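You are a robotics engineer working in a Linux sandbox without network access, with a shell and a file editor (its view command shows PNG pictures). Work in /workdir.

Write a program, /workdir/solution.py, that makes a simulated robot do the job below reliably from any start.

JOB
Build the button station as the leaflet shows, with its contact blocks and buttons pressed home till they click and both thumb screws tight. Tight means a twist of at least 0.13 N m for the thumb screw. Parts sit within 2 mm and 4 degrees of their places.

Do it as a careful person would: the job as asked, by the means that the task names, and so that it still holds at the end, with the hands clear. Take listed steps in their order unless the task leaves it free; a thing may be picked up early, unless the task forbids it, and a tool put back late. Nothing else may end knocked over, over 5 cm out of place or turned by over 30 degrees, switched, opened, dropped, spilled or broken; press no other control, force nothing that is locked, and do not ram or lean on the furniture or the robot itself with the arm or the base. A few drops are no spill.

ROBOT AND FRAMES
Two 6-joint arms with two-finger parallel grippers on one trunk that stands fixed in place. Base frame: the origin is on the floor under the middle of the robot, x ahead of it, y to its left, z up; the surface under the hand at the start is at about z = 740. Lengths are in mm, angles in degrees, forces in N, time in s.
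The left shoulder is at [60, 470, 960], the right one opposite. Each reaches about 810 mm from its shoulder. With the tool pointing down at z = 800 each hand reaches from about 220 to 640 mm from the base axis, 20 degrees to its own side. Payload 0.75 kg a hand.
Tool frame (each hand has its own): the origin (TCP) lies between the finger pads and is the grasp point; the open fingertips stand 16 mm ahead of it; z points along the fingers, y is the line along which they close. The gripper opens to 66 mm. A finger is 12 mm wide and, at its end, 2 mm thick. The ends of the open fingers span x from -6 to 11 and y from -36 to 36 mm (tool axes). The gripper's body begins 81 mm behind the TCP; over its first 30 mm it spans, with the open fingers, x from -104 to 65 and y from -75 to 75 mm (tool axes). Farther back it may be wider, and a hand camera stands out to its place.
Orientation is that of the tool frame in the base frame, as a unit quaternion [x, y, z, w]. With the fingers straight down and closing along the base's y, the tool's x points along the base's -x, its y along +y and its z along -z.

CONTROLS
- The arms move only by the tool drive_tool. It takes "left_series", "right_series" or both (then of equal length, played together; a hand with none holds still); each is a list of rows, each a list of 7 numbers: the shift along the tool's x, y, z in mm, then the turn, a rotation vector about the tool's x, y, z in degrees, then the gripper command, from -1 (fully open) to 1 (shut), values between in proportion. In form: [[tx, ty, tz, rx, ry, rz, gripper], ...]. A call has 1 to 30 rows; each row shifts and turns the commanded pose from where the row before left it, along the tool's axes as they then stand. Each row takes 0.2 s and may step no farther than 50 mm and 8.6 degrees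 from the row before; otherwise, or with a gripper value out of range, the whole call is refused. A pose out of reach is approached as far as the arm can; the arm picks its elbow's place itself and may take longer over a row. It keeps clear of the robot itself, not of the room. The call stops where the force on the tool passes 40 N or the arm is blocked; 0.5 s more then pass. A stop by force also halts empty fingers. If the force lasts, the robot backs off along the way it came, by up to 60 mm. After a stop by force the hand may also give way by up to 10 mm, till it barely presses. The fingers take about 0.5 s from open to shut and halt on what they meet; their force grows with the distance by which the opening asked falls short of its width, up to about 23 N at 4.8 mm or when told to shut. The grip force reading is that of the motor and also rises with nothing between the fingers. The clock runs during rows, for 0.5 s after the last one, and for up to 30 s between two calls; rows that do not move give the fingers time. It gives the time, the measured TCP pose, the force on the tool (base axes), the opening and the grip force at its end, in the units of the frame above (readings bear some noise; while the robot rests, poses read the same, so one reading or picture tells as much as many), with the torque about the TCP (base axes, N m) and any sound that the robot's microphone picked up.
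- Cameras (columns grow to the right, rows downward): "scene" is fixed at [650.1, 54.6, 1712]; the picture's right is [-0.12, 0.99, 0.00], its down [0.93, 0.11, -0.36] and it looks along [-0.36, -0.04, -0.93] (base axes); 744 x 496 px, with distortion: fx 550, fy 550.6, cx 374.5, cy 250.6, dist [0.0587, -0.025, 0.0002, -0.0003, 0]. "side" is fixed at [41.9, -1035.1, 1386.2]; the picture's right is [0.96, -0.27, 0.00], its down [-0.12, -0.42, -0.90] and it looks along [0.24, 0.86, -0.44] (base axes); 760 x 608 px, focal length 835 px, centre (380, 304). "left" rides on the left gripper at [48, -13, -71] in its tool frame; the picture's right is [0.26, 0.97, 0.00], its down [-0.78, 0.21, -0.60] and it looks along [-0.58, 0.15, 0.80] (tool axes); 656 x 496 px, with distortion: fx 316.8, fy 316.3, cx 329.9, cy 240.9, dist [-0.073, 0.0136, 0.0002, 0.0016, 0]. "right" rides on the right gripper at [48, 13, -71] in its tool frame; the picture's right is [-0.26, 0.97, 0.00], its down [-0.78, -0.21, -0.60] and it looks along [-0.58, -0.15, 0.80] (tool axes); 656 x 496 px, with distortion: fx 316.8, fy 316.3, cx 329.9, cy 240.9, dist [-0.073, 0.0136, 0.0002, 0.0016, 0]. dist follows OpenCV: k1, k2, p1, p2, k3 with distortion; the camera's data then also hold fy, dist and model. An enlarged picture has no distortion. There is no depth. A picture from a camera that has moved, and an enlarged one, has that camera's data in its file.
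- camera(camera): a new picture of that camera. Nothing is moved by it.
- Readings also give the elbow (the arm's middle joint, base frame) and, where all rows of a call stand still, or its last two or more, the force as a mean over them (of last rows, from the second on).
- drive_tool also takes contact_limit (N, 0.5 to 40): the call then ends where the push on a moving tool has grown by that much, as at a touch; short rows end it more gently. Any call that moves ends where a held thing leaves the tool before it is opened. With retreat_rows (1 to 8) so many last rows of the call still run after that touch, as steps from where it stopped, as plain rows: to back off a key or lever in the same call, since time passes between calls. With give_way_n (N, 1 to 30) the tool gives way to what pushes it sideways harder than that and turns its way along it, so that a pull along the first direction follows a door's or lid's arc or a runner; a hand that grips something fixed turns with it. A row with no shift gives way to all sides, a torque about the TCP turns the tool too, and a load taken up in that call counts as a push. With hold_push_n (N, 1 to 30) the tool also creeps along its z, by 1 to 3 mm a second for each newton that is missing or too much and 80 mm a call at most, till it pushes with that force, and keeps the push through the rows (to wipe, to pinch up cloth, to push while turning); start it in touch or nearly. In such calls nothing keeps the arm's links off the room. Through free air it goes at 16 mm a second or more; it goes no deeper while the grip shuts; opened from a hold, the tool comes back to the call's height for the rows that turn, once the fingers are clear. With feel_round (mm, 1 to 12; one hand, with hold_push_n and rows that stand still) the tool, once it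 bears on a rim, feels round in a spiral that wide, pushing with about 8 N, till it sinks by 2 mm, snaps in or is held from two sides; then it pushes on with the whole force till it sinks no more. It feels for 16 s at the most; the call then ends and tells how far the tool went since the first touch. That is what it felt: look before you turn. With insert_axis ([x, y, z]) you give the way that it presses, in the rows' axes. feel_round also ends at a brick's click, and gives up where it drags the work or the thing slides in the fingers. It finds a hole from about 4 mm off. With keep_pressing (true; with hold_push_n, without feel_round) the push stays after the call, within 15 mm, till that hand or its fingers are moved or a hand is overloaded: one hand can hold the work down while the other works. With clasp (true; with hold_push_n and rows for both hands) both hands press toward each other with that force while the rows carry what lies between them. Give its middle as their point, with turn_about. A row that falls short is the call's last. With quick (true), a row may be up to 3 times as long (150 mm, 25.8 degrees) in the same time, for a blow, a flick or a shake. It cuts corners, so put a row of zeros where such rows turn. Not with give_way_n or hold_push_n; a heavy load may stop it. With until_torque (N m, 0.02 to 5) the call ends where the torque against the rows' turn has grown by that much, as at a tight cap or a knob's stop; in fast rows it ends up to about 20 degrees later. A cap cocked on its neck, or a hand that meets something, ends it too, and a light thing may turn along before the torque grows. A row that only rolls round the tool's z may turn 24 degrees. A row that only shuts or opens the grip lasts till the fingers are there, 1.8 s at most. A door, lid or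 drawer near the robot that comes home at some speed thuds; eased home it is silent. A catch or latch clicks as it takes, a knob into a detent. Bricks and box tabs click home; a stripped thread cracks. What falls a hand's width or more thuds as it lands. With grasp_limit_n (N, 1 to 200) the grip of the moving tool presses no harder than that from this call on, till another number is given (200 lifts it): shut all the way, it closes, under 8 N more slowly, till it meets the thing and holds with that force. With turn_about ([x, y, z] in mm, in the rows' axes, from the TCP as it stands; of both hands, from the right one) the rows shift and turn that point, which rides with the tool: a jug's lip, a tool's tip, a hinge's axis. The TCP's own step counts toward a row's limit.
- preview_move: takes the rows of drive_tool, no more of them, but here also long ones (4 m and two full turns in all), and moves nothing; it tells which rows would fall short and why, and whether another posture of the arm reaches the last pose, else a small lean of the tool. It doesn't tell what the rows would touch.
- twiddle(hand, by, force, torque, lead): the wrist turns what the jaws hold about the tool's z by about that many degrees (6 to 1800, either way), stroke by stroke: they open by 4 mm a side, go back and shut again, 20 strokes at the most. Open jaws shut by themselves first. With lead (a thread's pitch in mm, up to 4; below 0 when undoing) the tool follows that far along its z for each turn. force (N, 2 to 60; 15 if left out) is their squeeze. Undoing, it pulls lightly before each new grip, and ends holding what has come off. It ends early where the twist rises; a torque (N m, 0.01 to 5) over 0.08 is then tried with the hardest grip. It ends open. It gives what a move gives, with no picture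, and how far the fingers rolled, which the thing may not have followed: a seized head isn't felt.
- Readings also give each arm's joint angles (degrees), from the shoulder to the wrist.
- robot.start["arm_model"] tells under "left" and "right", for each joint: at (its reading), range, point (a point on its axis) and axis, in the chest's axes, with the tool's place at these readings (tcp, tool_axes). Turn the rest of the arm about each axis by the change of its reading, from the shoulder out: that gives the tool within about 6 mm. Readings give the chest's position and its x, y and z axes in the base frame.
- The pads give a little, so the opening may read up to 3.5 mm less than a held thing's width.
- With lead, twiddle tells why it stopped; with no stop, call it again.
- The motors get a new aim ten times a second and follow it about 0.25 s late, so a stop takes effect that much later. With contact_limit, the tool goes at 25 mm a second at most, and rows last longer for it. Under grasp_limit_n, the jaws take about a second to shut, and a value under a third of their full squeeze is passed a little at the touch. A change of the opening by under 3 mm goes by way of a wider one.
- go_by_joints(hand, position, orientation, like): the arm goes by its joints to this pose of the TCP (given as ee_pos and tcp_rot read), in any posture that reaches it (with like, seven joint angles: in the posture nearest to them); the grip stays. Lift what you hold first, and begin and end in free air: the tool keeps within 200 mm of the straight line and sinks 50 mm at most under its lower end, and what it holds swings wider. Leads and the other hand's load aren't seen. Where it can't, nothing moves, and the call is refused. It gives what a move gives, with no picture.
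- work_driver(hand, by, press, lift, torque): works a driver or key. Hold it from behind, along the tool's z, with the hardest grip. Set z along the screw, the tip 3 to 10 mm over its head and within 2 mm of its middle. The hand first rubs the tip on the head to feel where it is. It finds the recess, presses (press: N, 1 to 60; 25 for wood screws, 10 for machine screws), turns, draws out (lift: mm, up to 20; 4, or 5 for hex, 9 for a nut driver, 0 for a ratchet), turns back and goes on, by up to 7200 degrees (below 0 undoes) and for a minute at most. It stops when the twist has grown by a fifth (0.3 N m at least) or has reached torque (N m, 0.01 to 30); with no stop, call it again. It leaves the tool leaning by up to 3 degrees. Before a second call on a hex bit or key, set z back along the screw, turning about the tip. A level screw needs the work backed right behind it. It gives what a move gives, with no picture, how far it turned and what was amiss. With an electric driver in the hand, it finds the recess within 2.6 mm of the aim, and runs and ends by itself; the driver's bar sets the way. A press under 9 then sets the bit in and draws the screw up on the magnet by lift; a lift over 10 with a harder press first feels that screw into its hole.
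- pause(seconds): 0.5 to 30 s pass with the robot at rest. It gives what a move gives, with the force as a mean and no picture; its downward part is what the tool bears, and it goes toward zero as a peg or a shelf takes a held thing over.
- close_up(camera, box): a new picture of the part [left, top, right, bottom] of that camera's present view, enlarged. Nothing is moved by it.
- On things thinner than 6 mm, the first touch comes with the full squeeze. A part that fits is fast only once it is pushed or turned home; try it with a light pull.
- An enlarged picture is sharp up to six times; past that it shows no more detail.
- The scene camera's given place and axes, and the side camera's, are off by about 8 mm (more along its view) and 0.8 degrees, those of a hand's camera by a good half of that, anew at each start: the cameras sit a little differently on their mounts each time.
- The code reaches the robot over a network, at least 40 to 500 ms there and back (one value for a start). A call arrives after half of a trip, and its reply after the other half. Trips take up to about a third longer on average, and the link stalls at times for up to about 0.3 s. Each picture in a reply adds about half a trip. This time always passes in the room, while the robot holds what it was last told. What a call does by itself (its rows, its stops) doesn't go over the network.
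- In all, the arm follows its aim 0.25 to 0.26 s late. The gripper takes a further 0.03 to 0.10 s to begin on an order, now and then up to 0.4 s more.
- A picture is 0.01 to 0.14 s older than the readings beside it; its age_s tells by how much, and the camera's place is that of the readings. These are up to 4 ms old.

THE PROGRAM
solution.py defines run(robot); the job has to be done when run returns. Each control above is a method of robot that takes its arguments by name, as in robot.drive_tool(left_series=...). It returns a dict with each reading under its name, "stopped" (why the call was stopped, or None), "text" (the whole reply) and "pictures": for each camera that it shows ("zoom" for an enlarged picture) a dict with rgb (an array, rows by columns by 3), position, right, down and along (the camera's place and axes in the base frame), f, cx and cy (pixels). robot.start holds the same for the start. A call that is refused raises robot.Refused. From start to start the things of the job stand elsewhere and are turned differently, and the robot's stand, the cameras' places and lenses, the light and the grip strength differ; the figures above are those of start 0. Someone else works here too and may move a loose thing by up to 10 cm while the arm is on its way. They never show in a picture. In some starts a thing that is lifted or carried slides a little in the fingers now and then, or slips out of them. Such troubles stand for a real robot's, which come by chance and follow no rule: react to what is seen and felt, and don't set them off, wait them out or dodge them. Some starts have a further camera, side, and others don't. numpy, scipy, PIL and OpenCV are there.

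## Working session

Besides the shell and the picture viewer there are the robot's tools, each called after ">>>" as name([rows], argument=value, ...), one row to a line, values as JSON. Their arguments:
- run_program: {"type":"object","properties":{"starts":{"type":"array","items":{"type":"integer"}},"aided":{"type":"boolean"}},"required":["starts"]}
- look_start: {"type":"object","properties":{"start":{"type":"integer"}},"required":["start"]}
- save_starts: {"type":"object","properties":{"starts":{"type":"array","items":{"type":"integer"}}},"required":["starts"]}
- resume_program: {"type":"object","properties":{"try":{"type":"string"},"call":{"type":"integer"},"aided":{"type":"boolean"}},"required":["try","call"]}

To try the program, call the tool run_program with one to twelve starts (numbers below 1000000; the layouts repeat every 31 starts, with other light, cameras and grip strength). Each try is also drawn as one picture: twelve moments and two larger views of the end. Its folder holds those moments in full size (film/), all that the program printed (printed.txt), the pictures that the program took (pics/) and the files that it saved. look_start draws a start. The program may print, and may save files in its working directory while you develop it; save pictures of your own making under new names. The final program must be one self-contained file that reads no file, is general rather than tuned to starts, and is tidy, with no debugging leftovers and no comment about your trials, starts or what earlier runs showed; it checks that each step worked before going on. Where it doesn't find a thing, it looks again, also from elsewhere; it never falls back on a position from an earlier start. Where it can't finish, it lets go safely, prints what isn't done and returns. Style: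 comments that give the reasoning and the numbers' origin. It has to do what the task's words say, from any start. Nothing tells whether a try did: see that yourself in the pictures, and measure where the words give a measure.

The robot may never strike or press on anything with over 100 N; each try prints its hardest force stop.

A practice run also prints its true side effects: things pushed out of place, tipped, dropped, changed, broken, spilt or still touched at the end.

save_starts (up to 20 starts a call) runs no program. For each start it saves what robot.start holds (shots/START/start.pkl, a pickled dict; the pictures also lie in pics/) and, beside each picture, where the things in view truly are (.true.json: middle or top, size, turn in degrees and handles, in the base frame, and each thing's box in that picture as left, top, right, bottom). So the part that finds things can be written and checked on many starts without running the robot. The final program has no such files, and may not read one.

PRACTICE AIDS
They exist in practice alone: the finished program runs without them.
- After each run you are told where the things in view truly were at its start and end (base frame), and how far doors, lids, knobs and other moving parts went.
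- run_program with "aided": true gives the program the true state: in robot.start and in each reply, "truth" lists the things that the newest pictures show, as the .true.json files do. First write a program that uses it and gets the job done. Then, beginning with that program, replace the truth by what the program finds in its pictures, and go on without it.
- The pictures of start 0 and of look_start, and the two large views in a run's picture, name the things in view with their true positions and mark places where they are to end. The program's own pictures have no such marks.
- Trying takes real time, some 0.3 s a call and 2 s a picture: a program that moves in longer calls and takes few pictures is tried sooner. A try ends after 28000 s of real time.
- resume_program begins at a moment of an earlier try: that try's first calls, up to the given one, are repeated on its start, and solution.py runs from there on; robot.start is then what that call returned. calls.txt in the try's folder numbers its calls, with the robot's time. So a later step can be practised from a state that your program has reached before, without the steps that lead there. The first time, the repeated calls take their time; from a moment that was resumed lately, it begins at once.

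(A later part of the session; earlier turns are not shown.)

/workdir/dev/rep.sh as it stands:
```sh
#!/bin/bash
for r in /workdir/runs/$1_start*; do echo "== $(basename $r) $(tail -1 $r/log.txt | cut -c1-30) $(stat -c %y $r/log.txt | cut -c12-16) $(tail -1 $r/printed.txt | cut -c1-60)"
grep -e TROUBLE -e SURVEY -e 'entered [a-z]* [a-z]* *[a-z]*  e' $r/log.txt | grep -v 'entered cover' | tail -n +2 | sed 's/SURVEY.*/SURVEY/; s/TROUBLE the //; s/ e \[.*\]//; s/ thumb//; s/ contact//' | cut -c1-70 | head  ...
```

>>> run_program(starts=[164,178,180,198,207,187,197,199,188,206,212,205], aided=true)

```text
start 164: the program ran to its end; ended at 1296 s after 631 calls; force stops 0; side effects: none; picture: runs/032_start164/film.png
truly, at the start (base frame, mm): station cover middle [549.0, -153.0, 767.0], turned 107.0 degrees; white contact block middle [404.0, 116.0, 764.0], turned 9.0 degrees; green contact block middle [355.0, 127.0, 764.0], turned 176.0 degrees; blue contact block middle [560.0, 164.0, 764.0], turned -123.0 degrees; red contact block middle [310.0, 229.0, 749.0], turned 166.0 degrees; white button middle [286.0, -17.0, 754.0], turned 74.0 degrees; green button middle [247.0, -317.0, 754.0], turned 155.0 degrees; blue button middle [457.0, -196.0, 763.0], turned -101.0 degrees; red button middle [334.0, -260.0, 767.0], turned 96.0 degrees; thumb screw middle [528.0, 14.0, 759.0], turned -124.0 degrees; thumb screw middle [462.0, -527.0, 747.0], turned -124.0 degrees; station base middle [395.0, -121.0, 760.0], turned -90.0 degrees; station kit board middle [455.0, -130.0, 767.0], turned -90.0 degrees
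truly, at the end (base frame, mm): station cover middle [396.0, -130.0, 783.0], turned -90.0 degrees; white contact block middle [396.0, -67.0, 768.0], turned -90.0 degrees; green contact block middle [396.0, -109.0, 768.0], turned -90.0 degrees; blue contact block middle [396.0, -151.0, 768.0], turned 90.0 degrees; red contact block middle [396.0, -193.0, 768.0], turned -90.0 degrees; white button middle [396.0, -67.0, 801.0], turned 83.0 degrees; green button middle [396.0, -109.0, 801.0], turned 104.0 degrees; blue button middle [396.0, -151.0, 801.0], turned 151.0 degrees; red button middle [396.0, -193.0, 805.0], turned -123.0 degrees; thumb screw middle [396.0, -29.0, 788.0], turned 38.0 degrees; thumb screw middle [396.0, -231.0, 788.0], turned 68.0 degrees
The button station is built.

start 178: the program ran to its end; ended at 1075 s after 622 calls; force stops 0; side effects: none; picture: runs/032_start178/film.png
truly, at the start (base frame, mm): station cover middle [546.0, 135.0, 767.0], turned 77.0 degrees; white contact block middle [430.0, 307.0, 764.0], turned 170.0 degrees; green contact block middle [300.0, 128.0, 760.0], turned -127.0 degrees; blue contact block middle [300.0, 304.0, 760.0], turned 126.0 degrees; red contact block middle [286.0, 224.0, 749.0], turned -10.0 degrees; white button middle [518.0, -126.0, 763.0], turned 66.0 degrees; green button middle [536.0, -180.0, 763.0], turned -65.0 degrees; blue button middle [295.0, -79.0, 754.0], turned -157.0 degrees; red button middle [326.0, -177.0, 767.0], turned -128.0 degrees; thumb screw middle [358.0, 334.0, 759.0], turned 110.0 degrees; thumb screw middle [403.0, -30.0, 759.0], turned -144.0 degrees; station base middle [395.0, 129.0, 760.0], turned -90.0 degrees; station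 kit board middle [455.0, 120.0, 767.0], turned -90.0 degrees
truly, at the end (base frame, mm): station cover middle [395.0, 121.0, 783.0], turned -90.0 degrees; white contact block middle [395.0, 184.0, 768.0], turned 90.0 degrees; green contact block middle [395.0, 142.0, 768.0], turned -91.0 degrees; blue contact block middle [395.0, 100.0, 768.0], turned 89.0 degrees; red contact block middle [395.0, 58.0, 768.0], turned 90.0 degrees; white button middle [395.0, 184.0, 801.0], turned -60.0 degrees; green button middle [395.0, 142.0, 801.0], turned 166.0 degrees; blue button middle [395.0, 100.0, 801.0], turned 166.0 degrees; red button middle [395.0, 58.0, 805.0], turned 157.0 degrees; thumb screw middle [395.0, 222.0, 788.0], turned 71.0 degrees; thumb screw middle [395.0, 20.0, 788.0], turned 64.0 degrees
The button station is built.

start 180: the program ran to its end; ended at 1041 s after 604 calls; force stops 0; side effects: none; picture: runs/032_start180/film.png
truly, at the start (base frame, mm): station cover middle [480.0, -45.0, 767.0], turned 91.0 degrees; white contact block middle [472.0, 159.0, 764.0], turned 106.0 degrees; green contact block middle [438.0, 232.0, 764.0], turned 75.0 degrees; blue contact block middle [291.0, 185.0, 749.0], turned 55.0 degrees; red contact block middle [503.0, 230.0, 764.0], turned -149.0 degrees; white button middle [652.0, -326.0, 754.0], turned 47.0 degrees; green button middle [332.0, -23.0, 763.0], turned -139.0 degrees; blue button middle [515.0, -216.0, 763.0], turned 13.0 degrees; red button middle [496.0, -292.0, 767.0], turned 87.0 degrees; thumb screw middle [319.0, 40.0, 753.0], turned -41.0 degrees; thumb screw middle [536.0, -60.0, 759.0], turned 67.0 degrees; station base middle [395.0, -71.0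, 760.0], turned -90.0 degrees; station kit board middle [455.0, -80.0, 767.0], turned -90.0 degrees
truly, at the end (base frame, mm): station cover middle [394.0, -80.0, 783.0], turned -90.0 degrees; white contact block middle [394.0, -17.0, 768.0], turned -90.0 degrees; green contact block middle [394.0, -59.0, 768.0], turned -90.0 degrees; blue contact block middle [394.0, -101.0, 768.0], turned -90.0 degrees; red contact block middle [394.0, -143.0, 768.0], turned 90.0 degrees; white button middle [394.0, -17.0, 801.0], turned 82.0 degrees; green button middle [394.0, -59.0, 801.0], turned 102.0 degrees; blue button middle [394.0, -101.0, 801.0], turned 5.0 degrees; red button middle [395.0, -143.0, 805.0], turned 131.0 degrees; thumb screw middle [394.0, 21.0, 788.0], turned -104.0 degrees; thumb screw middle [394.0, -181.0, 788.0], turned 70.0 degrees
The button station is built.

start 198: the program ran to its end; ended at 1087 s after 634 calls; force stops 0; side effects: none; picture: runs/032_start198/film.png
truly, at the start (base frame, mm): station cover middle [500.0, 18.0, 767.0], turned -100.0 degrees; white contact block middle [317.0, 37.0, 764.0], turned -109.0 degrees; green contact block middle [610.0, 74.0, 760.0], turned 87.0 degrees; blue contact block middle [504.0, 248.0, 764.0], turned -80.0 degrees; red contact block middle [417.0, 266.0, 764.0], turned -105.0 degrees; white button middle [384.0, -184.0, 763.0], turned 70.0 degrees; green button middle [251.0, -102.0, 754.0], turned 98.0 degrees; blue button middle [587.0, -242.0, 763.0], turned 19.0 degrees; red button middle [467.0, -400.0, 756.0], turned 10.0 degrees; thumb screw middle [653.0, -184.0, 750.0], turned -158.0 degrees; thumb screw middle [532.0, -233.0, 759.0], turned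 -166.0 degrees; station base middle [395.0, 29.0, 760.0], turned -90.0 degrees; station kit board middle [455.0, 20.0, 767.0], turned -90.0 degrees
truly, at the end (base frame, mm): station cover middle [394.0, 20.0, 783.0], turned -90.0 degrees; white contact block middle [394.0, 83.0, 768.0], turned 90.0 degrees; green contact block middle [394.0, 41.0, 768.0], turned -90.0 degrees; blue contact block middle [394.0, -1.0, 768.0], turned 90.0 degrees; red contact block middle [394.0, -43.0, 768.0], turned 91.0 degrees; white button middle [395.0, 83.0, 801.0], turned -83.0 degrees; green button middle [395.0, 41.0, 801.0], turned 91.0 degrees; blue button middle [394.0, -1.0, 801.0], turned 49.0 degrees; red button middle [394.0, -43.0, 805.0], turned -109.0 degrees; thumb screw middle [394.0, 121.0, 788.0], turned 125.0 degrees; thumb screw middle [394.0, -81.0, 788.0], turned -97.0 degrees
The button station is built.

start 207: the program ran to its end; ended at 1179 s after 619 calls; force stops 0; side effects: none; picture: runs/032_start207/film.png
truly, at the start (base frame, mm): station cover middle [530.0, 70.0, 767.0], turned -90.0 degrees; white contact block middle [286.0, 234.0, 755.0], turned 107.0 degrees; green contact block middle [566.0, 355.0, 764.0], turned -114.0 degrees; blue contact block middle [467.0, 92.0, 764.0], turned 173.0 degrees; red contact block middle [535.0, 295.0, 764.0], turned 151.0 degrees; white button middle [526.0, -89.0, 763.0], turned 53.0 degrees; green button middle [334.0, -214.0, 763.0], turned -19.0 degrees; blue button middle [319.0, -96.0, 763.0], turned 92.0 degrees; red button middle [500.0, -214.0, 767.0], turned -117.0 degrees; thumb screw middle [455.0, 336.0, 759.0], turned -148.0 degrees; thumb screw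 middle [586.0, -20.0, 759.0], turned 2.0 degrees; station base middle [395.0, 79.0, 760.0], turned -90.0 degrees; station kit board middle [455.0, 70.0, 767.0], turned -90.0 degrees
truly, at the end (base frame, mm): station cover middle [396.0, 69.0, 783.0], turned -90.0 degrees; white contact block middle [395.0, 133.0, 768.0], turned 90.0 degrees; green contact block middle [395.0, 91.0, 768.0], turned -90.0 degrees; blue contact block middle [395.0, 49.0, 768.0], turned 90.0 degrees; red contact block middle [395.0, 7.0, 768.0], turned 90.0 degrees; white button middle [396.0, 132.0, 801.0], turned 65.0 degrees; green button middle [396.0, 90.0, 801.0], turned -143.0 degrees; blue button middle [396.0, 48.0, 801.0], turned 158.0 degrees; red button middle [396.0, 6.0, 805.0], turned 57.0 degrees; thumb screw middle [395.0, -31.0, 788.0], turned 71.0 degrees; thumb screw middle [395.0, 171.0, 788.0], turned 72.0 degrees
The button station is built.

start 187: the program ran to its end; ended at 3628 s after 1138 calls; force stops 0; side effects: none; picture: runs/032_start187/film.png
truly, at the start (base frame, mm): station cover middle [585.0, 8.0, 767.0], turned -112.0 degrees; white contact block middle [405.0, 276.0, 764.0], turned 12.0 degrees; green contact block middle [517.0, 239.0, 764.0], turned -159.0 degrees; blue contact block middle [382.0, 165.0, 764.0], turned 177.0 degrees; red contact block middle [389.0, -28.0, 764.0], turned -169.0 degrees; white button middle [563.0, -249.0, 763.0], turned -164.0 degrees; green button middle [400.0, -155.0, 763.0], turned -151.0 degrees; blue button middle [303.0, -281.0, 754.0], turned -77.0 degrees; red button middle [490.0, -264.0, 767.0], turned 57.0 degrees; thumb screw middle [630.0, 172.0, 759.0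], turned -38.0 degrees; thumb screw middle [612.0, -205.0, 759.0], turned -175.0 degrees; station base middle [445.0, 29.0, 760.0], turned -90.0 degrees; station kit board middle [505.0, 20.0, 767.0], turned -90.0 degrees
truly, at the end (base frame, mm): station cover middle [585.0, 8.0, 767.0], turned -112.0 degrees; white contact block middle [405.0, 276.0, 764.0], turned 12.0 degrees; green contact block middle [444.0, 41.0, 768.0], turned 90.0 degrees; blue contact block middle [382.0, 165.0, 764.0], turned 177.0 degrees; red contact block middle [389.0, -28.0, 764.0], turned -169.0 degrees; white button middle [563.0, -249.0, 763.0], turned -164.0 degrees; green button middle [400.0, -155.0, 763.0], turned -151.0 degrees; blue button middle [303.0, -281.0, 754.0], turned -77.0 degrees; red button middle [490.0, -264.0, 767.0], turned 57.0 degrees; thumb screw middle [630.0, 172.0, 759.0], turned -38.0 degrees; thumb screw middle [612.0, -205.0, 759.0], turned -175.0 degrees
Given up: too much went wrong.
Not done: red contact block, blue contact block, white contact block, cover, first thumb screw, second thumb screw, red button, blue button, green button, white button.

start 197: the program ran to its end; ended at 1078 s after 586 calls; force stops 0; side effects: none; picture: runs/032_start197/film.png
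truly, at the start (base frame, mm): station cover middle [530.0, -80.0, 767.0], turned -90.0 degrees; white contact block middle [388.0, 142.0, 764.0], turned 98.0 degrees; green contact block middle [553.0, 134.0, 764.0], turned -112.0 degrees; blue contact block middle [629.0, 76.0, 749.0], turned 43.0 degrees; red contact block middle [332.0, 193.0, 764.0], turned 135.0 degrees; white button middle [309.0, -423.0, 754.0], turned 11.0 degrees; green button middle [500.0, -389.0, 763.0], turned -24.0 degrees; blue button middle [589.0, -285.0, 763.0], turned 82.0 degrees; red button middle [437.0, -513.0, 756.0], turned -49.0 degrees; thumb screw middle [290.0, 74.0, 769.0], turned -82.0 degrees; thumb screw middle [573.0, -340.0, 759.0], turned -1.0 degrees; station base middle [395.0, -71.0, 760.0], turned -90.0 degrees; station kit board middle [455.0, -80.0, 767.0], turned -90.0 degrees; button station leaflet middle [773.0, -53.0, 873.0], turned -90.0 degrees
truly, at the end (base frame, mm): station cover middle [394.0, -80.0, 783.0], turned -90.0 degrees; white contact block middle [395.0, -17.0, 768.0], turned -89.0 degrees; green contact block middle [395.0, -59.0, 768.0], turned -90.0 degrees; blue contact block middle [395.0, -101.0, 768.0], turned 90.0 degrees; red contact block middle [395.0, -143.0, 768.0], turned 90.0 degrees; white button middle [394.0, -17.0, 801.0], turned 4.0 degrees; green button middle [394.0, -59.0, 801.0], turned -113.0 degrees; blue button middle [394.0, -100.0, 801.0], turned 145.0 degrees; red button middle [394.0, -142.0, 805.0], turned 51.0 degrees; thumb screw middle [395.0, 21.0, 788.0], turned -50.0 degrees; thumb screw middle [395.0, -181.0, 788.0], turned 71.0 degrees
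The button station is built.

start 199: the program ran to its end; ended at 1317 s after 669 calls; force stops 0; side effects: none; picture: runs/032_start199/film.png
truly, at the start (base frame, mm): station cover middle [557.0, 58.0, 767.0], turned -74.0 degrees; white contact block middle [667.0, 72.0, 749.0], turned 40.0 degrees; green contact block middle [334.0, -2.0, 749.0], turned 161.0 degrees; blue contact block middle [422.0, 367.0, 764.0], turned -115.0 degrees; red contact block middle [385.0, 300.0, 764.0], turned 87.0 degrees; white button middle [580.0, -157.0, 763.0], turned -158.0 degrees; green button middle [375.0, 102.0, 763.0], turned 90.0 degrees; blue button middle [384.0, -129.0, 763.0], turned -167.0 degrees; red button middle [386.0, -227.0, 767.0], turned 170.0 degrees; thumb screw middle [631.0, 209.0, 759.0], turned -76.0 degrees; thumb screw middle [388.0, 59.0, 759.0], turned 153.0 degrees; station base middle [445.0, 79.0, 760.0], turned -90.0 degrees; station kit board middle [505.0, 70.0, 767.0], turned -90.0 degrees
truly, at the end (base frame, mm): station cover middle [443.0, 70.0, 783.0], turned -90.0 degrees; white contact block middle [442.0, 134.0, 768.0], turned -90.0 degrees; green contact block middle [443.0, 92.0, 768.0], turned 90.0 degrees; blue contact block middle [443.0, 50.0, 768.0], turned 90.0 degrees; red contact block middle [443.0, 8.0, 768.0], turned -89.0 degrees; white button middle [443.0, 133.0, 801.0], turned -117.0 degrees; green button middle [443.0, 91.0, 801.0], turned 80.0 degrees; blue button middle [443.0, 49.0, 801.0], turned 155.0 degrees; red button middle [443.0, 7.0, 805.0], turned 28.0 degrees; thumb screw middle [442.0, 172.0, 788.0], turned -97.0 degrees; thumb screw middle [443.0,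 -30.0, 788.0], turned 40.0 degrees
The button station is built.

start 188: the program ran to its end; ended at 1071 s after 617 calls; force stops 0; side effects: none; picture: runs/032_start188/film.png
truly, at the start (base frame, mm): station cover middle [580.0, 70.0, 767.0], turned -90.0 degrees; white contact block middle [424.0, 381.0, 764.0], turned 37.0 degrees; green contact block middle [344.0, 144.0, 749.0], turned -152.0 degrees; blue contact block middle [533.0, 389.0, 764.0], turned 131.0 degrees; red contact block middle [547.0, 244.0, 764.0], turned 54.0 degrees; white button middle [527.0, -247.0, 763.0], turned 36.0 degrees; green button middle [385.0, -241.0, 763.0], turned -107.0 degrees; blue button middle [515.0, -89.0, 763.0], turned -109.0 degrees; red button middle [398.0, -155.0, 767.0], turned -90.0 degrees; thumb screw middle [608.0, 275.0, 759.0], turned 46.0 degrees; thumb screw middle [380.0, -114.0, 778.0], turned -55.0 degrees; station base middle [445.0, 79.0, 760.0], turned -90.0 degrees; station kit board middle [505.0, 70.0, 767.0], turned -90.0 degrees
truly, at the end (base frame, mm): station cover middle [445.0, 70.0, 783.0], turned -90.0 degrees; white contact block middle [445.0, 133.0, 768.0], turned -90.0 degrees; green contact block middle [445.0, 91.0, 768.0], turned 90.0 degrees; blue contact block middle [445.0, 49.0, 768.0], turned -90.0 degrees; red contact block middle [445.0, 7.0, 768.0], turned 90.0 degrees; white button middle [446.0, 133.0, 801.0], turned -53.0 degrees; green button middle [445.0, 91.0, 801.0], turned 179.0 degrees; blue button middle [445.0, 49.0, 801.0], turned -115.0 degrees; red button middle [445.0, 7.0, 805.0], turned -143.0 degrees; thumb screw middle [445.0, 171.0, 788.0], turned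 38.0 degrees; thumb screw middle [445.0, -31.0, 788.0], turned 37.0 degrees
The button station is built.

start 206: the program ran to its end; ended at 1375 s after 753 calls; force stops 0; side effects: none; picture: runs/032_start206/film.png
truly, at the start (base frame, mm): station cover middle [588.0, 40.0, 767.0], turned 109.0 degrees; white contact block middle [615.0, 361.0, 755.0], turned -18.0 degrees; green contact block middle [593.0, 252.0, 764.0], turned 62.0 degrees; blue contact block middle [333.0, 140.0, 749.0], turned 114.0 degrees; red contact block middle [422.0, 422.0, 755.0], turned -120.0 degrees; white button middle [463.0, -372.0, 754.0], turned -141.0 degrees; green button middle [313.0, -217.0, 754.0], turned -127.0 degrees; blue button middle [473.0, -225.0, 763.0], turned -23.0 degrees; red button middle [459.0, -290.0, 767.0], turned 121.0 degrees; thumb screw middle [526.0, 288.0, 759.0], turned -161.0 degrees; thumb screw middle [606.0, -274.0, 760.0], turned 17.0 degrees; station base middle [445.0, 29.0, 760.0], turned -90.0 degrees; station kit board middle [505.0, 20.0, 767.0], turned -90.0 degrees
truly, at the end (base frame, mm): station cover middle [445.0, 20.0, 783.0], turned -90.0 degrees; white contact block middle [445.0, 83.0, 768.0], turned 90.0 degrees; green contact block middle [445.0, 41.0, 768.0], turned 90.0 degrees; blue contact block middle [445.0, -1.0, 768.0], turned 90.0 degrees; red contact block middle [445.0, -43.0, 768.0], turned -91.0 degrees; white button middle [445.0, 83.0, 801.0], turned -157.0 degrees; green button middle [445.0, 41.0, 801.0], turned -75.0 degrees; blue button middle [445.0, -1.0, 801.0], turned 111.0 degrees; red button middle [444.0, -43.0, 805.0], turned -118.0 degrees; thumb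 screw middle [445.0, 121.0, 788.0], turned 39.0 degrees; thumb screw middle [445.0, -81.0, 788.0], turned 75.0 degrees
The button station is built.

start 212: the program ran to its end; ended at 1432 s after 652 calls; force stops 0; side effects: none; picture: runs/032_start212/film.png
truly, at the start (base frame, mm): station cover middle [530.0, -180.0, 767.0], turned -90.0 degrees; white contact block middle [528.0, 129.0, 764.0], turned 179.0 degrees; green contact block middle [439.0, 113.0, 764.0], turned -123.0 degrees; blue contact block middle [320.0, -164.0, 764.0], turned -30.0 degrees; red contact block middle [340.0, 171.0, 749.0], turned -105.0 degrees; white button middle [256.0, -268.0, 754.0], turned -13.0 degrees; green button middle [482.0, -366.0, 763.0], turned -87.0 degrees; blue button middle [297.0, -455.0, 754.0], turned -24.0 degrees; red button middle [655.0, -218.0, 760.0], turned 8.0 degrees; thumb screw middle [477.0, -146.0, 759.0], turned 175.0 degrees; thumb screw middle [331.0, -341.0, 759.0], turned 136.0 degrees; station base middle [395.0, -171.0, 760.0], turned -90.0 degrees; station kit board middle [455.0, -180.0, 767.0], turned -90.0 degrees
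truly, at the end (base frame, mm): station cover middle [395.0, -180.0, 783.0], turned -90.0 degrees; white contact block middle [395.0, -117.0, 768.0], turned 90.0 degrees; green contact block middle [395.0, -159.0, 768.0], turned -90.0 degrees; blue contact block middle [395.0, -201.0, 768.0], turned -90.0 degrees; red contact block middle [395.0, -243.0, 768.0], turned -90.0 degrees; white button middle [396.0, -117.0, 801.0], turned 143.0 degrees; green button middle [395.0, -159.0, 801.0], turned 104.0 degrees; blue button middle [395.0, -201.0, 801.0], turned 155.0 degrees; red button middle [395.0, -243.0, 805.0], turned -1.0 degrees; thumb screw middle [395.0, -79.0, 788.0], turned -39.0 degrees; thumb screw middle [394.0, -281.0, 788.0], turned 155.0 degrees
The button station is built.

start 205: the program ran to its end; ended at 1182 s after 655 calls; force stops 0; side effects: none; picture: runs/032_start205/film.png
truly, at the start (base frame, mm): station cover middle [530.0, 70.0, 767.0], turned -90.0 degrees; white contact block middle [331.0, 145.0, 764.0], turned 30.0 degrees; green contact block middle [467.0, 448.0, 755.0], turned 56.0 degrees; blue contact block middle [559.0, 369.0, 764.0], turned -42.0 degrees; red contact block middle [279.0, 201.0, 755.0], turned -12.0 degrees; white button middle [482.0, -194.0, 763.0], turned -13.0 degrees; green button middle [431.0, -218.0, 763.0], turned -130.0 degrees; blue button middle [292.0, -242.0, 754.0], turned 83.0 degrees; red button middle [383.0, -320.0, 758.0], turned -7.0 degrees; thumb screw middle [420.0, 325.0, 759.0], turned 27.0 degrees; thumb screw middle [538.0, -199.0, 759.0], turned -157.0 degrees; station base middle [395.0, 79.0, 760.0], turned -90.0 degrees; station kit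 board middle [455.0, 70.0, 767.0], turned -90.0 degrees
truly, at the end (base frame, mm): station cover middle [394.0, 72.0, 783.0], turned -90.0 degrees; white contact block middle [394.0, 135.0, 768.0], turned 89.0 degrees; green contact block middle [394.0, 93.0, 768.0], turned -90.0 degrees; blue contact block middle [394.0, 51.0, 768.0], turned -90.0 degrees; red contact block middle [394.0, 9.0, 768.0], turned 90.0 degrees; white button middle [395.0, 135.0, 801.0], turned 117.0 degrees; green button middle [395.0, 93.0, 801.0], turned -81.0 degrees; blue button middle [394.0, 51.0, 801.0], turned -28.0 degrees; red button middle [394.0, 9.0, 805.0], turned -171.0 degrees; thumb screw middle [395.0, 173.0, 788.0], turned 63.0 degrees; thumb screw middle [394.0, -29.0, 788.0], turned 41.0 degrees
The button station is built.
```

```bash
cd /workdir; bash dev/rep.sh 032 8; head -150 runs/032_start187/log.txt | cut -c1-190
```

```text
== 032_start164 [631] END cpu 223 05:40 The button station is built.
[567] entered green button  z 12.7;[568] green button has missed its place ;
== 032_start178 [622] END cpu 204 05:37 The button station is built.
[316] first screw has missed its hole ;
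== 032_start180 [604] END cpu 211 05:37 The button station is built.
[148] blue block has slid in the jaws ;
== 032_start187 [1138] END cpu 1869 06:32 Not done: red contact block, blue contact block, white conta
[37] SURVEY;[56] red block is not where it was ;[70] SURVEY;[106] red block is not where it was ;[120] SURVEY;[139] red block is not where it was ;[153] SURVEY;[172] red block is not where it was ;
== 032_start188 [617] END cpu 176 05:37 The button station is built.
[601] entered blue button  z 0.6;
== 032_start197 [586] END cpu 231 05:38 The button station is built.
[571] entered blue button  z 1.5;
== 032_start198 [634] END cpu 227 05:37 The button station is built.
[157] second screw is not where it was ;[171] SURVEY;[332] second screw has missed its hole ;[576] entered blue button  z 1.9;
== 032_start199 [669] END cpu 263 05:41 The button station is built.

== 032_start205 [655] END cpu 201 05:40 The button station is built.
[270] second screw has slid in the jaws ;[288] second screw has missed its hole ;[304] second screw has missed its hole ;[322] second screw has missed its hole ;[345] second screw has slid in the jaws ;[555] entered green button  z 10.1;[556] green button has missed its place ;[611] entered blue button  z 4.4;
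== 032_start206 [753] END cpu 280 05:44 The button station is built.
[184] first screw has missed its hole ;[200] first screw has missed its hole ;[218] first screw has missed its hole ;[573] white button is not where it was ;[587] SURVEY;[594] white button is not where it was ;[608] SURVEY;[620] white button is not where it was ;
== 032_start207 [619] END cpu 162 05:39 The button station is built.
[138] first screw has missed its hole ;[152] first screw has missed its hole ;[168] first screw has missed its hole ;[180] first screw has missed its hole ;[604] entered white button  z 1.9;
== 032_start212 [652] END cpu 251 05:43 The button station is built.

[3] learn scene  0.6421234652722793 sup 0.64 n 589 chi 4.6 moved [-1.  -1.8 -5.7 -0.8  0.1  0. ] board [500.1  26.9   0.6  -0.1   0.4   0. ] 1.4s
[3] learn left fingers 0.8299620329511979 sup 0.83 n 100 chi 4.0 moved [-1.1 -4.9 -4.1  0.4  0.2  0. ] board [500.1  26.9   0.6  -0.1   0.4   0. ] 0.5s
[3] learn left fingers 0.8310225987704095 sup 0.83 n 100 chi 6.9 moved [-0. -0.  0. -0.  0. -0.] board [500.1  26.9   0.6  -0.1   0.4   0. ] 0.4s
[3] learn left fingers 0.8305185900167535 sup 0.83 n 100 chi 3.7 moved [ 0.  0. -0.  0. -0.  0.] board [500.1  26.9   0.6  -0.1   0.4   0. ] 0.4s
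[3] learn left fingers 0.8308070710502239 sup 0.83 n 100 chi 12.5 moved [-0.  -0.   0.1 -0.   0.  -0. ] board [500.1  26.9   0.6  -0.1   0.4   0. ] 0.4s
[3] learn left fingers 0.8321088985594259 sup 0.83 n 99 chi 6.2 moved [ 0.   0.  -0.1  0.  -0.   0. ] board [500.1  26.9   0.6  -0.1   0.4   0. ] 0.3s
[3] learn left  0.7131119438423565 sup 0.71 n 592 chi 1.4 moved [ 0.7 -0.9 -0.5  0.4  0.4  0.2] board [504.1  22.7   0.7   0.2   0.2  -0. ] 0.7s
[5] learn left fingers 0.7681117201578332 sup 0.77 n 99 chi 0.2 moved [ 0.   0.  -0.2  0.1  0.1  0.1] board [504.3  22.5   0.7   0.2   0.2  -0. ] 0.2s
[5] learn left  0.6455694318799207 sup 0.65 n 709 chi 2.2 moved [-1.  -1.7 -0.3  0.1 -0.2  0.4] board [505.6  20.9   0.3   0.    0.   -0. ] 0.9s
[7] learn left fingers 0.6592979182860425 sup 0.66 n 97 chi 0.0 moved [-0. -0. -0.  0.  0.  0.] board [505.6  20.9   0.3   0.    0.   -0. ] 0.1s
[7] learn left  0.6040288975775487 sup 0.60 n 729 chi 1.4 moved [0.1 0.  0.1 0.  0.  0. ] board [506.1  20.4   0.2  -0.    0.   -0. ] 0.9s
[10] learn left fingers 0.6980674990151678 sup 0.70 n 100 chi 0.0 moved [-0.  0.  0. -0.  0.  0.] board [506.1  20.4   0.2  -0.    0.   -0. ] 0.1s
[10] learn left  0.6411371705337761 sup 0.64 n 907 chi 1.9 moved [ 0.3 -0.1 -0.1  0.1 -0.   0.1] board [506.2  20.4   0.2  -0.1   0.   -0. ] 0.9s
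[11] learn right fingers 0.7826388586984777 sup 0.78 n 108 chi 3.2 moved [-2.  -3.1  6.9  0.1 -0.  -0.3] board [506.2  20.4   0.2  -0.1   0.   -0. ] 0.4s
[11] learn right fingers 0.7834073132938036 sup 0.78 n 108 chi 1.9 moved [ 0. -0.  0. -0. -0. -0.] board [506.2  20.4   0.2  -0.1   0.   -0. ] 0.3s
[11] learn right fingers 0.7827945499963791 sup 0.78 n 108 chi 7.2 moved [-0.  0. -0.  0.  0.  0.] board [506.2  20.4   0.2  -0.1   0.   -0. ] 0.5s
[11] learn right fingers 0.7836224366619767 sup 0.78 n 108 chi 3.3 moved [ 0. -0.  0. -0. -0. -0.] board [506.2  20.4   0.2  -0.1   0.   -0. ] 0.6s
[11] learn right fingers 0.7818950130409134 sup 0.78 n 108 chi 14.0 moved [-0.   0.  -0.1  0.   0.   0. ] board [506.2  20.4   0.2  -0.1   0.   -0. ] 0.5s
[11] learn right  0.701542416962374 sup 0.70 n 651 chi 8.8 moved [-0.5 -3.7  1.  -3.5 -2.7 -2. ] board [501.4  15.5  -0.4  -0.1  -0.    0. ] 0.9s
[13] learn right fingers 0.7467613171348001 sup 0.75 n 106 chi 0.1 moved [-0.1  0.1 -0.   0.   0.  -0. ] board [501.4  15.5  -0.4  -0.1  -0.    0. ] 0.1s
[13] learn right  0.5731400713040727 sup 0.57 n 666 chi 24.9 moved [ 1.8 -2.8 -1.1  0.5  0.5  0.1] board [503.7  16.6   0.1  -0.1  -0.   -0. ] 0.9s
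[16] learn right fingers 0.6876729389291854 sup 0.69 n 108 chi 0.1 moved [ 0. -0. -0. -0. -0. -0.] board [503.7  16.6   0.1  -0.1  -0.   -0. ] 0.1s
[16] learn right  0.6196150707699437 sup 0.62 n 831 chi 5.2 moved [ 0.5 -0.   0.   0.1  0.1  0.1] board [503.5  16.    0.1  -0.2  -0.   -0. ] 0.7s
[18] learn right fingers 0.7338871205505789 sup 0.73 n 108 chi 0.1 moved [-0. -0.  0. -0.  0. -0.] board [503.5  16.    0.1  -0.2  -0.   -0. ] 0.1s
[18] learn right  0.6380701271761349 sup 0.64 n 688 chi 5.0 moved [-0.1  0.1  0.2 -0.   0.2 -0. ] board [503.5  15.6   0.1  -0.2   0.   -0. ] 1.0s
[20] learn scene  0.6409619075027191 sup 0.64 n 589 chi 3.0 moved [-0.2 -8.9  1.8  0.1  0.1  0.5] board [503.5  15.7   0.1  -0.2   0.   -0. ] 1.4s
[28] SURVEY [('red block', None), ('blue block', ([380, 160, 765], 2)), ('green block', ([515, 234, 764], 0)), ('white block', ([403, 272, 765], 5)), ('cover', ([560, -55, 783], 0)), ('first
[29] learn scene  0.666214016059648 sup 0.67 n 563 chi 0.3 moved [-0.6 -1.7 -0.2 -0.1  0.  -0. ] board [503.4  15.7   0.1  -0.2   0.   -0. ] 0.5s
[37] SURVEY [('red block', None), ('blue block', ([380, 160, 765], 2)), ('green block', ([515, 234, 764], 0)), ('white block', ([403, 272, 765], 5)), ('cover', ([560, -55, 783], 0)), ('first
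[39] learn left  0.7138368239572487 sup 0.71 n 635 chi 17.8 moved [-0.1  0.5  1.   0.3 -0.   0.1] board [503.3  15.9  -0.   -0.1   0.   -0. ] 0.3s
[41] learn left  0.5063192214350731 sup 0.51 n 383 chi 3.5 moved [ 0.1  0.3 -0.4 -0.1  0.1 -0. ] board [503.4  15.9  -0.   -0.1   0.   -0. ] 0.2s
[44] learn right  0.7417663122983844 sup 0.74 n 746 chi 8.6 moved [-0.4 -0.5  0.2  0.2 -0.1 -0. ] board [502.9  15.7  -0.1  -0.1   0.   -0. ] 0.3s
[47] learn left  0.53936660888375 sup 0.54 n 289 chi 10.7 moved [-0.4 -0.2  0.3  0.1 -0.1  0.1] board [502.9  16.1  -0.1  -0.1   0.   -0. ] 0.2s
[49] learn left  0.4687874532490948 sup 0.47 n 250 chi 2.7 moved [-0.2 -0.2 -0.3  0.1 -0.1 -0. ] board [502.9  16.2  -0.1  -0.1  -0.   -0. ] 0.2s
[52] learn right  0.6588266434873177 sup 0.66 n 386 chi 3.8 moved [ 0.1  0.3 -0.1 -0.1  0.1 -0.1] board [503.   16.2  -0.1  -0.1  -0.   -0. ] 0.2s
[52] MOVE red contact block   right final 0.3 w 17.8 tilt 5 5 at [388. -37. 777.]  cpu 100
[54] learn right  0.6837845463939769 sup 0.68 n 769 chi 6.3 moved [ 0.7  0.1  0.  -0.1 -0.2 -0. ] board [503.   16.   -0.1  -0.1  -0.   -0. ] 0.3s
[54] found red contact block [] None
[56] learn right  0.7103158597428973 sup 0.71 n 770 chi 5.5 moved [ 0.2 -0.5 -0.1  0.  -0.1 -0. ] board [503.   15.9  -0.1  -0.1  -0.   -0. ] 0.3s
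[56] found red contact block [] None
[56] TROUBLE the red contact block is not where it was 
[62] learn scene  0.6681752346438162 sup 0.67 n 562 chi 0.1 moved [-0.5 -0.8 -0.1 -0.   0.  -0. ] board [502.9  15.9  -0.1  -0.1  -0.   -0. ] 0.4s
[70] SURVEY [('red block', None), ('blue block', ([381, 161, 765], 3)), ('green block', ([516, 235, 764], 0)), ('white block', ([404, 272, 765], 5)), ('cover', ([560, -55, 783], 0)), ('first
[72] learn left  0.715416255964624 sup 0.72 n 628 chi 7.6 moved [ 0.4  0.5  0.7 -0.1  0.  -0. ] board [502.9  15.9  -0.1  -0.1  -0.   -0. ] 0.2s
[74] learn left  0.46730086727634335 sup 0.47 n 352 chi 3.3 moved [ 0.2  0.3 -0.3 -0.1  0.1 -0. ] board [502.9  15.9  -0.1  -0.1  -0.   -0. ] 0.1s
[77] learn right  0.7373865261007254 sup 0.74 n 754 chi 2.0 moved [-0.3 -0.3  0.2  0.  -0.  -0. ] board [502.9  15.9  -0.1  -0.1  -0.   -0. ] 0.3s
[80] learn left  0.5495785633075643 sup 0.55 n 286 chi 8.3 moved [-0.4 -0.6  0.1  0.1 -0.1  0.1] board [502.8  16.1  -0.2  -0.1  -0.   -0. ] 0.2s
[82] learn left  0.46864222168859876 sup 0.47 n 248 chi 1.9 moved [-0.1 -0.1 -0.4  0.  -0.  -0.1] board [502.8  16.1  -0.2  -0.1  -0.1  -0. ] 0.1s
[85] learn right  0.6609355817900139 sup 0.66 n 390 chi 2.2 moved [-0.1 -0.2 -0.2 -0.  -0.  -0.1] board [502.8  16.1  -0.2  -0.1  -0.1  -0. ] 0.2s
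[85] MOVE green contact block   left final 0.5 w 17.8 tilt 5 5 at [517. 231. 777.]  cpu 159
[88] learn left  0.5608450683347356 sup 0.56 n 205 chi 2.7 moved [ 0.3  0.1 -0.6 -0.   0.1 -0. ] board [502.8  16.1  -0.2  -0.1  -0.1  -0. ] 0.2s
[88] found green contact block [('green', 210, 0.5, 0), ('green', 208, 0.5, 0), ('green', 185, 0.46, 2)] [-0.4  0.3 -0.1]
[88] MOVE green contact block checked  left final 0.6 w 17.8 tilt 5 5 at [517. 231. 777.]  cpu 160
[92] take off [ 1.5 -1.1  0.8  1.   0.8 -0.1]
[95] learn left  0.6234241646238775 sup 0.62 n 777 chi 5.0 moved [ 0.1 -0.4 -0.5  0.1  0.2  0. ] board [502.8  16.2  -0.2  -0.1  -0.   -0. ] 0.2s
[95] aim [ -1.4   2.4 -14.5] [14.7  0.   1.5  0.  -0.2 -0.4  0.2] sup 0.54
[97] learn left  0.6273606438963335 sup 0.63 n 841 chi 5.0 moved [ 0.3 -0.1 -0.6  0.   0.2 -0. ] board [502.8  16.1  -0.2  -0.1  -0.   -0. ] 0.3s
[97] aim [ 1.  -1.3  3.3] [ 0.6  0.  -0.   0.   0.  -0.1 -0. ] sup 0.56
[98] entered green contact block snap e [-0.1 -1.3 -0.6 -0.2  1.1 -0.3] z 0.2
[101] MOVE red contact block   right final 0.3 w 17.8 tilt 5 5 at [388. -37. 777.]  cpu 162
[104] learn right  0.7119873164280697 sup 0.71 n 792 chi 6.5 moved [ 0.   0.1 -0.  -0.1 -0.1 -0. ] board [502.5  16.3  -0.2  -0.7   0.2  -0.1] 0.2s
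[104] found red contact block [] None
[106] learn right  0.7246613578298263 sup 0.72 n 777 chi 5.0 moved [-0.  -0.3 -0.3  0.  -0.1  0. ] board [502.4  16.   -0.2  -0.7   0.2  -0.1] 0.2s
[106] found red contact block [] None
[106] TROUBLE the red contact block is not where it was 
[112] learn scene  0.6508761797764472 sup 0.65 n 573 chi 0.7 moved [-0.2 -0.3 -0.1 -0.   0.  -0. ] board [502.7  15.9  -0.2  -0.7   0.2  -0.1] 0.3s
[120] SURVEY [('red block', None), ('blue block', ([381, 161, 765], 2)), ('white block', ([404, 272, 765], 5)), ('cover', ([559, -55, 783], 0)), ('first screw', ([614, 149, 758], 90)), ('sec
[122] learn left  0.7066480739901171 sup 0.71 n 637 chi 11.2 moved [-0.1 -0.2  0.7  0.2 -0.   0.1] board [502.5  16.1  -0.2  -0.6   0.3  -0.1] 0.3s
[124] learn left  0.44087940308926404 sup 0.44 n 378 chi 1.8 moved [ 0.1 -0.1 -0.1 -0.  -0.   0.1] board [502.7  16.   -0.2  -0.6   0.2  -0.1] 0.2s
[127] learn right  0.718769659747484 sup 0.72 n 758 chi 2.9 moved [-0.2 -0.4  0.3  0.   0.  -0. ] board [502.5  15.9  -0.2  -0.6   0.3  -0.1] 0.3s
[130] learn left  0.5796087147658809 sup 0.58 n 277 chi 7.2 moved [-0.4 -0.4  0.1  0.1 -0.1  0.1] board [502.5  16.1  -0.2  -0.6   0.2  -0.1] 0.2s
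[132] learn left  0.4604553596550779 sup 0.46 n 247 chi 3.2 moved [-0.2 -0.3 -0.2  0.1 -0.  -0. ] board [502.5  16.1  -0.2  -0.6   0.2  -0.1] 0.1s
[135] learn right  0.6489800849693026 sup 0.65 n 384 chi 4.9 moved [ 0.2 -0.4 -0.2 -0.   0.1 -0.1] board [502.6  16.1  -0.2  -0.6   0.2  -0.1] 0.3s
[135] MOVE red contact block   right final 0.3 w 17.8 tilt 5 5 at [388. -36. 777.]  cpu 213
[137] learn right  0.7047480823994563 sup 0.70 n 772 chi 3.2 moved [ 0.6  0.2 -0.1 -0.  -0.1  0.1] board [502.6  16.   -0.2  -0.6   0.2  -0.1] 0.3s
[137] found red contact block [] None
[139] learn right  0.7144054595117294 sup 0.71 n 769 chi 2.0 moved [ 0.1 -0.1 -0.3  0.  -0.1  0. ] board [502.6  15.9  -0.2  -0.6   0.2  -0.1] 0.2s
[139] found red contact block [] None
[139] TROUBLE the red contact block is not where it was 
[145] learn scene  0.650936521146353 sup 0.65 n 574 chi 0.2 moved [-0.2 -0.3 -0.  -0.   0.  -0. ] board [502.6  15.9  -0.2  -0.6   0.2  -0.1] 0.4s
[153] SURVEY [('red block', None), ('blue block', ([381, 161, 765], 2)), ('white block', ([404, 272, 765], 5)), ('cover', ([559, -55, 783], 0)), ('first screw', ([614, 149, 758], 90)), ('sec
[155] learn left  0.7298173808499276 sup 0.73 n 627 chi 4.7 moved [ 0.4  0.4  0.5 -0.1  0.1 -0. ] board [502.5  15.9  -0.2  -0.6   0.2  -0.1] 0.3s
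[157] learn left  0.44457344193320547 sup 0.44 n 386 chi 2.9 moved [ 0.3  0.3 -0.4 -0.1  0.  -0. ] board [502.6  15.9  -0.2  -0.6   0.2  -0.1] 0.3s
[160] learn right  0.7324477519782243 sup 0.73 n 763 chi 6.0 moved [-0.2 -0.9  0.2  0.1  0.  -0. ] board [502.5  15.8  -0.2  -0.6   0.2  -0.1] 0.2s
[163] learn left  0.5467052446963362 sup 0.55 n 286 chi 5.0 moved [-0.3 -0.5  0.1  0.1 -0.1  0.1] board [502.4  15.9  -0.2  -0.6   0.2  -0.1] 0.2s
[165] learn left  0.46432493196592645 sup 0.46 n 258 chi 1.7 moved [-0.1 -0.1 -0.4  0.  -0.  -0. ] board [502.5  15.9  -0.2  -0.6   0.2  -0.1] 0.1s
[168] learn right  0.6530295125224612 sup 0.65 n 381 chi 1.8 moved [ 0.1 -0.1 -0.1 -0.1 -0.   0. ] board [502.5  15.9  -0.2  -0.6   0.2  -0.1] 0.1s
[168] MOVE red contact block   right final 0.3 w 17.8 tilt 5 5 at [388. -37. 777.]  cpu 263
[170] learn right  0.6996824965259356 sup 0.70 n 787 chi 2.3 moved [ 0.2  0.1 -0.6  0.  -0.   0. ] board [502.4  15.8  -0.2  -0.6   0.2  -0.1] 0.3s
[170] found red contact block [] None
[172] learn right  0.7135816631057542 sup 0.71 n 772 chi 1.8 moved [-0.1 -0.2 -0.2  0.  -0.1 -0. ] board [502.4  15.8  -0.2  -0.6   0.2  -0.1] 0.3s
[172] found red contact block [] None
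[172] TROUBLE the red contact block is not where it was 
[178] learn scene  0.6507931046764691 sup 0.65 n 574 chi 0.1 moved [-0.2 -0.2 -0.  -0.   0.  -0. ] board [502.4  15.8  -0.2  -0.6   0.2  -0.1] 0.3s
[186] SURVEY [('red block', None), ('blue block', ([381, 161, 765], 2)), ('white block', ([404, 272, 765], 5)), ('cover', ([559, -55, 783], 0)), ('first screw', ([614, 149, 758], 90)), ('sec
[188] learn left  0.7188078514941365 sup 0.72 n 632 chi 4.9 moved [ 0.3  0.5  0.4 -0.1  0.  -0. ] board [502.4  15.8  -0.2  -0.6   0.2  -0.1] 0.1s
[190] learn left  0.4493664159684459 sup 0.45 n 383 chi 2.3 moved [ 0.3  0.3 -0.3 -0.1  0.  -0. ] board [502.4  15.8  -0.2  -0.6   0.2  -0.1] 0.2s
[193] learn right  0.7269464747827366 sup 0.73 n 761 chi 3.4 moved [-0.3 -0.2  0.4  0.   0.  -0.1] board [502.4  15.7  -0.2  -0.5   0.2  -0.1] 0.2s
[196] learn left  0.5603079278850193 sup 0.56 n 286 chi 5.4 moved [-0.3 -0.4  0.2  0.1 -0.1  0.1] board [502.4  15.8  -0.3  -0.5   0.2  -0.1] 0.2s
[198] learn left  0.46085607308266774 sup 0.46 n 251 chi 1.9 moved [-0.2 -0.2 -0.3  0.1 -0.  -0. ] board [502.4  15.8  -0.3  -0.5   0.2  -0.1] 0.2s
[201] learn right  0.6480349030175763 sup 0.65 n 381 chi 4.2 moved [ 0.2 -0.3 -0.2 -0.   0.1 -0.1] board [502.4  15.8  -0.2  -0.5   0.2  -0.1] 0.1s
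[201] MOVE red contact block   right final 0.3 w 17.8 tilt 5 5 at [387. -37. 777.]  cpu 309
[203] learn right  0.7164852269181221 sup 0.72 n 771 chi 3.8 moved [ 0.4  0.4 -0.5 -0.  -0.1  0.1] board [502.4  15.7  -0.2  -0.6   0.2  -0.1] 0.1s
[203] found red contact block [] None
[205] learn right  0.7266826361339702 sup 0.73 n 764 chi 2.5 moved [-0.2 -0.4  0.   0.  -0.1 -0. ] board [502.3  15.7  -0.2  -0.6   0.2  -0.1] 0.2s
[205] found red contact block [] None
[205] TROUBLE the red contact block is not where it was 
[211] learn scene  0.6517897403399858 sup 0.65 n 575 chi 0.1 moved [-0.1 -0.1 -0.  -0.   0.  -0. ] board [502.4  15.7  -0.2  -0.6   0.2  -0.1] 0.3s
[219] SURVEY [('red block', None), ('blue block', ([381, 161, 765], 2)), ('white block', ([404, 272, 765], 5)), ('cover', ([559, -55, 783], 0)), ('first screw', ([608, -187, 758], 89)), ('se
[221] learn left  0.7175546317968775 sup 0.72 n 631 chi 3.7 moved [ 0.4  0.1  0.1 -0.1  0.1 -0.1] board [502.3  15.7  -0.2  -0.5   0.2  -0.1] 0.2s
[223] learn left  0.4646322446911648 sup 0.46 n 382 chi 0.9 moved [ 0.3  0.  -0.1 -0.   0.   0. ] board [502.4  15.7  -0.3  -0.6   0.2  -0.1] 0.2s
[226] learn right  0.7247006731879915 sup 0.72 n 766 chi 1.7 moved [-0.  -0.1  0.3  0.   0.  -0.1] board [502.3  15.7  -0.3  -0.5   0.2  -0.1] 0.3s
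[229] learn left  0.5500890607929164 sup 0.55 n 283 chi 6.5 moved [-0.5 -0.3  0.2  0.1 -0.1  0.1] board [502.3  15.7  -0.3  -0.5   0.2  -0.1] 0.3s
[231] learn left  0.46654382923229715 sup 0.47 n 257 chi 1.1 moved [-0.2  0.  -0.3  0.  -0.  -0. ] board [502.3  15.7  -0.3  -0.5   0.2  -0.1] 0.1s
[234] learn right  0.6478972421888797 sup 0.65 n 379 chi 4.1 moved [ 0.  -0.3 -0.4 -0.   0.  -0.1] board [502.4  15.7  -0.3  -0.5   0.2  -0.1] 0.2s
[234] MOVE red contact block   right final 0.3 w 17.8 tilt 5 5 at [387. -37. 777.]  cpu 359
[236] learn right  0.7119894247748355 sup 0.71 n 770 chi 1.7 moved [ 0.5  0.2  0.1 -0.  -0.1  0.1] board [502.4  15.7  -0.3  -0.5   0.2  -0.1] 0.2s
[236] found red contact block [] None
[238] learn right  0.7168700514566786 sup 0.72 n 773 chi 1.6 moved [-0.   0.2 -0.4  0.  -0.1  0. ] board [502.4  15.7  -0.3  -0.6   0.2  -0.1] 0.3s
[238] found red contact block [] None
[238] TROUBLE the red contact block is not where it was 
[244] learn scene  0.6523873825512182 sup 0.65 n 574 chi 0.1 moved [-0.1 -0.1 -0.  -0.   0.  -0. ] board [502.4  15.7  -0.3  -0.6   0.2  -0.1] 0.3s
[252] SURVEY [('red block', None), ('blue block', ([381, 161, 765], 2)), ('white block', ([404, 272, 765], 5)), ('cover', ([559, -55, 783], 0)), ('first screw', ([614, 149, 758], 90)), ('sec
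[254] learn left  0.7199195637358695 sup 0.72 n 642 chi 2.8 moved [ 0.3  0.3  0.2 -0.1  0.  -0. ] board [502.4  15.7  -0.3  -0.5   0.2  -0.1] 0.3s
[256] learn left  0.45951767103632757 sup 0.46 n 338 chi 0.9 moved [-0.1  0.  -0.1 -0.1 -0.   0. ] board [502.4  15.7  -0.3  -0.5   0.2  -0.1] 0.1s
[259] learn right  0.7163963030088419 sup 0.72 n 775 chi 3.9 moved [-0.3 -0.2  0.6  0.   0.  -0.1] board [502.3  15.7  -0.3  -0.5   0.2  -0.1] 0.2s
[262] learn left  0.5571290144926646 sup 0.56 n 280 chi 3.8 moved [-0.3 -0.4  0.2  0.1 -0.   0.1] board [502.3  15.7  -0.3  -0.5   0.2  -0.1] 0.3s
[264] learn left  0.4780547272777774 sup 0.48 n 247 chi 1.9 moved [-0.2 -0.  -0.4  0.  -0.  -0. ] board [502.3  15.7  -0.3  -0.5   0.2  -0.1] 0.1s
[267] learn right  0.6557687239159287 sup 0.66 n 383 chi 3.0 moved [ 0.3 -0.1 -0.1 -0.   0.1 -0.1] board [502.3  15.7  -0.3  -0.5   0.2  -0.1] 0.2s
[267] MOVE red contact block   right final 0.3 w 17.8 tilt 5 5 at [387. -37. 777.]  cpu 403
[269] learn right  0.7087763573757141 sup 0.71 n 765 chi 2.4 moved [ 0.5  0.2 -0.1 -0.  -0.   0.1] board [502.3  15.7  -0.3  -0.5   0.2  -0.1] 0.2s
[269] found red contact block [] None
[271] learn right  0.7222499333746163 sup 0.72 n 764 chi 1.0 moved [-0.  -0.1 -0.  -0.   0.  -0.1] board [502.3  15.7  -0.3  -0.5   0.2  -0.1] 0.2s
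[271] found red contact block [] None
[271] TROUBLE the red contact block is not where it was 
[277] learn scene  0.6523208611289042 sup 0.65 n 575 chi 0.1 moved [-0.1 -0.1 -0.  -0.   0.   0. ] board [502.3  15.7  -0.3  -0.5   0.2  -0.1] 0.3s
[285] SURVEY [('red block', None), ('blue block', ([381, 161, 765], 2)), ('white block', ([404, 272, 765], 4)), ('cover', ([559, -55, 783], 0)), ('first screw', ([607, -188, 758], 89)), ('se
[287] learn left  0.7163169952824279 sup 0.72 n 634 chi 4.1 moved [ 0.4  0.4  0.3 -0.1  0.1 -0. ] board [502.3  15.7  -0.3  -0.5   0.2  -0.1] 0.3s
[289] learn left  0.4708638368582618 sup 0.47 n 349 chi 5.1 moved [ 0.4  0.5 -0.8 -0.1  0.   0. ] board [502.3  15.7  -0.3  -0.5   0.2  -0.1] 0.2s
[292] learn right  0.7280358772534269 sup 0.73 n 757 chi 1.7 moved [-0.2 -0.3  0.3  0.1 -0.  -0. ] board [502.3  15.6  -0.3  -0.5   0.2  -0.1] 0.3s
[295] learn left  0.5443018074883801 sup 0.54 n 286 chi 4.6 moved [-0.4 -0.4  0.2  0.1 -0.1  0. ] board [502.3  15.7  -0.3  -0.5   0.2  -0.1] 0.2s
[297] learn left  0.47702343291464167 sup 0.48 n 249 chi 1.8 moved [-0.1 -0.2 -0.2  0.1 -0.  -0. ] board [502.3  15.7  -0.3  -0.5   0.2  -0.1] 0.2s
[300] learn right  0.6487490565277257 sup 0.65 n 384 chi 4.0 moved [ 0.3 -0.3 -0.2 -0.   0.1 -0.1] board [502.3  15.7  -0.3  -0.5   0.2  -0.1] 0.3s
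[300] MOVE red contact block   right final 0.3 w 17.8 tilt 5 5 at [387. -37. 777.]  cpu 453
[302] learn right  0.7118966029249536 sup 0.71 n 769 chi 2.5 moved [ 0.6  0.1 -0.1  0.  -0.   0.1] board [502.3  15.6  -0.3  -0.5   0.2  -0.1] 0.2s
[302] found red contact block [] None
[304] learn right  0.7106088458689906 sup 0.71 n 769 chi 3.2 moved [-0.2 -0.2 -0.3  0.1 -0.1  0. ] board [502.3  15.6  -0.3  -0.5   0.2  -0.1] 0.3s
[304] found red contact block [] None
[304] TROUBLE the red contact block is not where it was 
[310] learn scene  0.6513704594500016 sup 0.65 n 575 chi 0.0 moved [-0.1 -0.1 -0.  -0.   0.   0. ] board [502.3  15.6  -0.3  -0.5   0.2  -0.1] 0.4s
```

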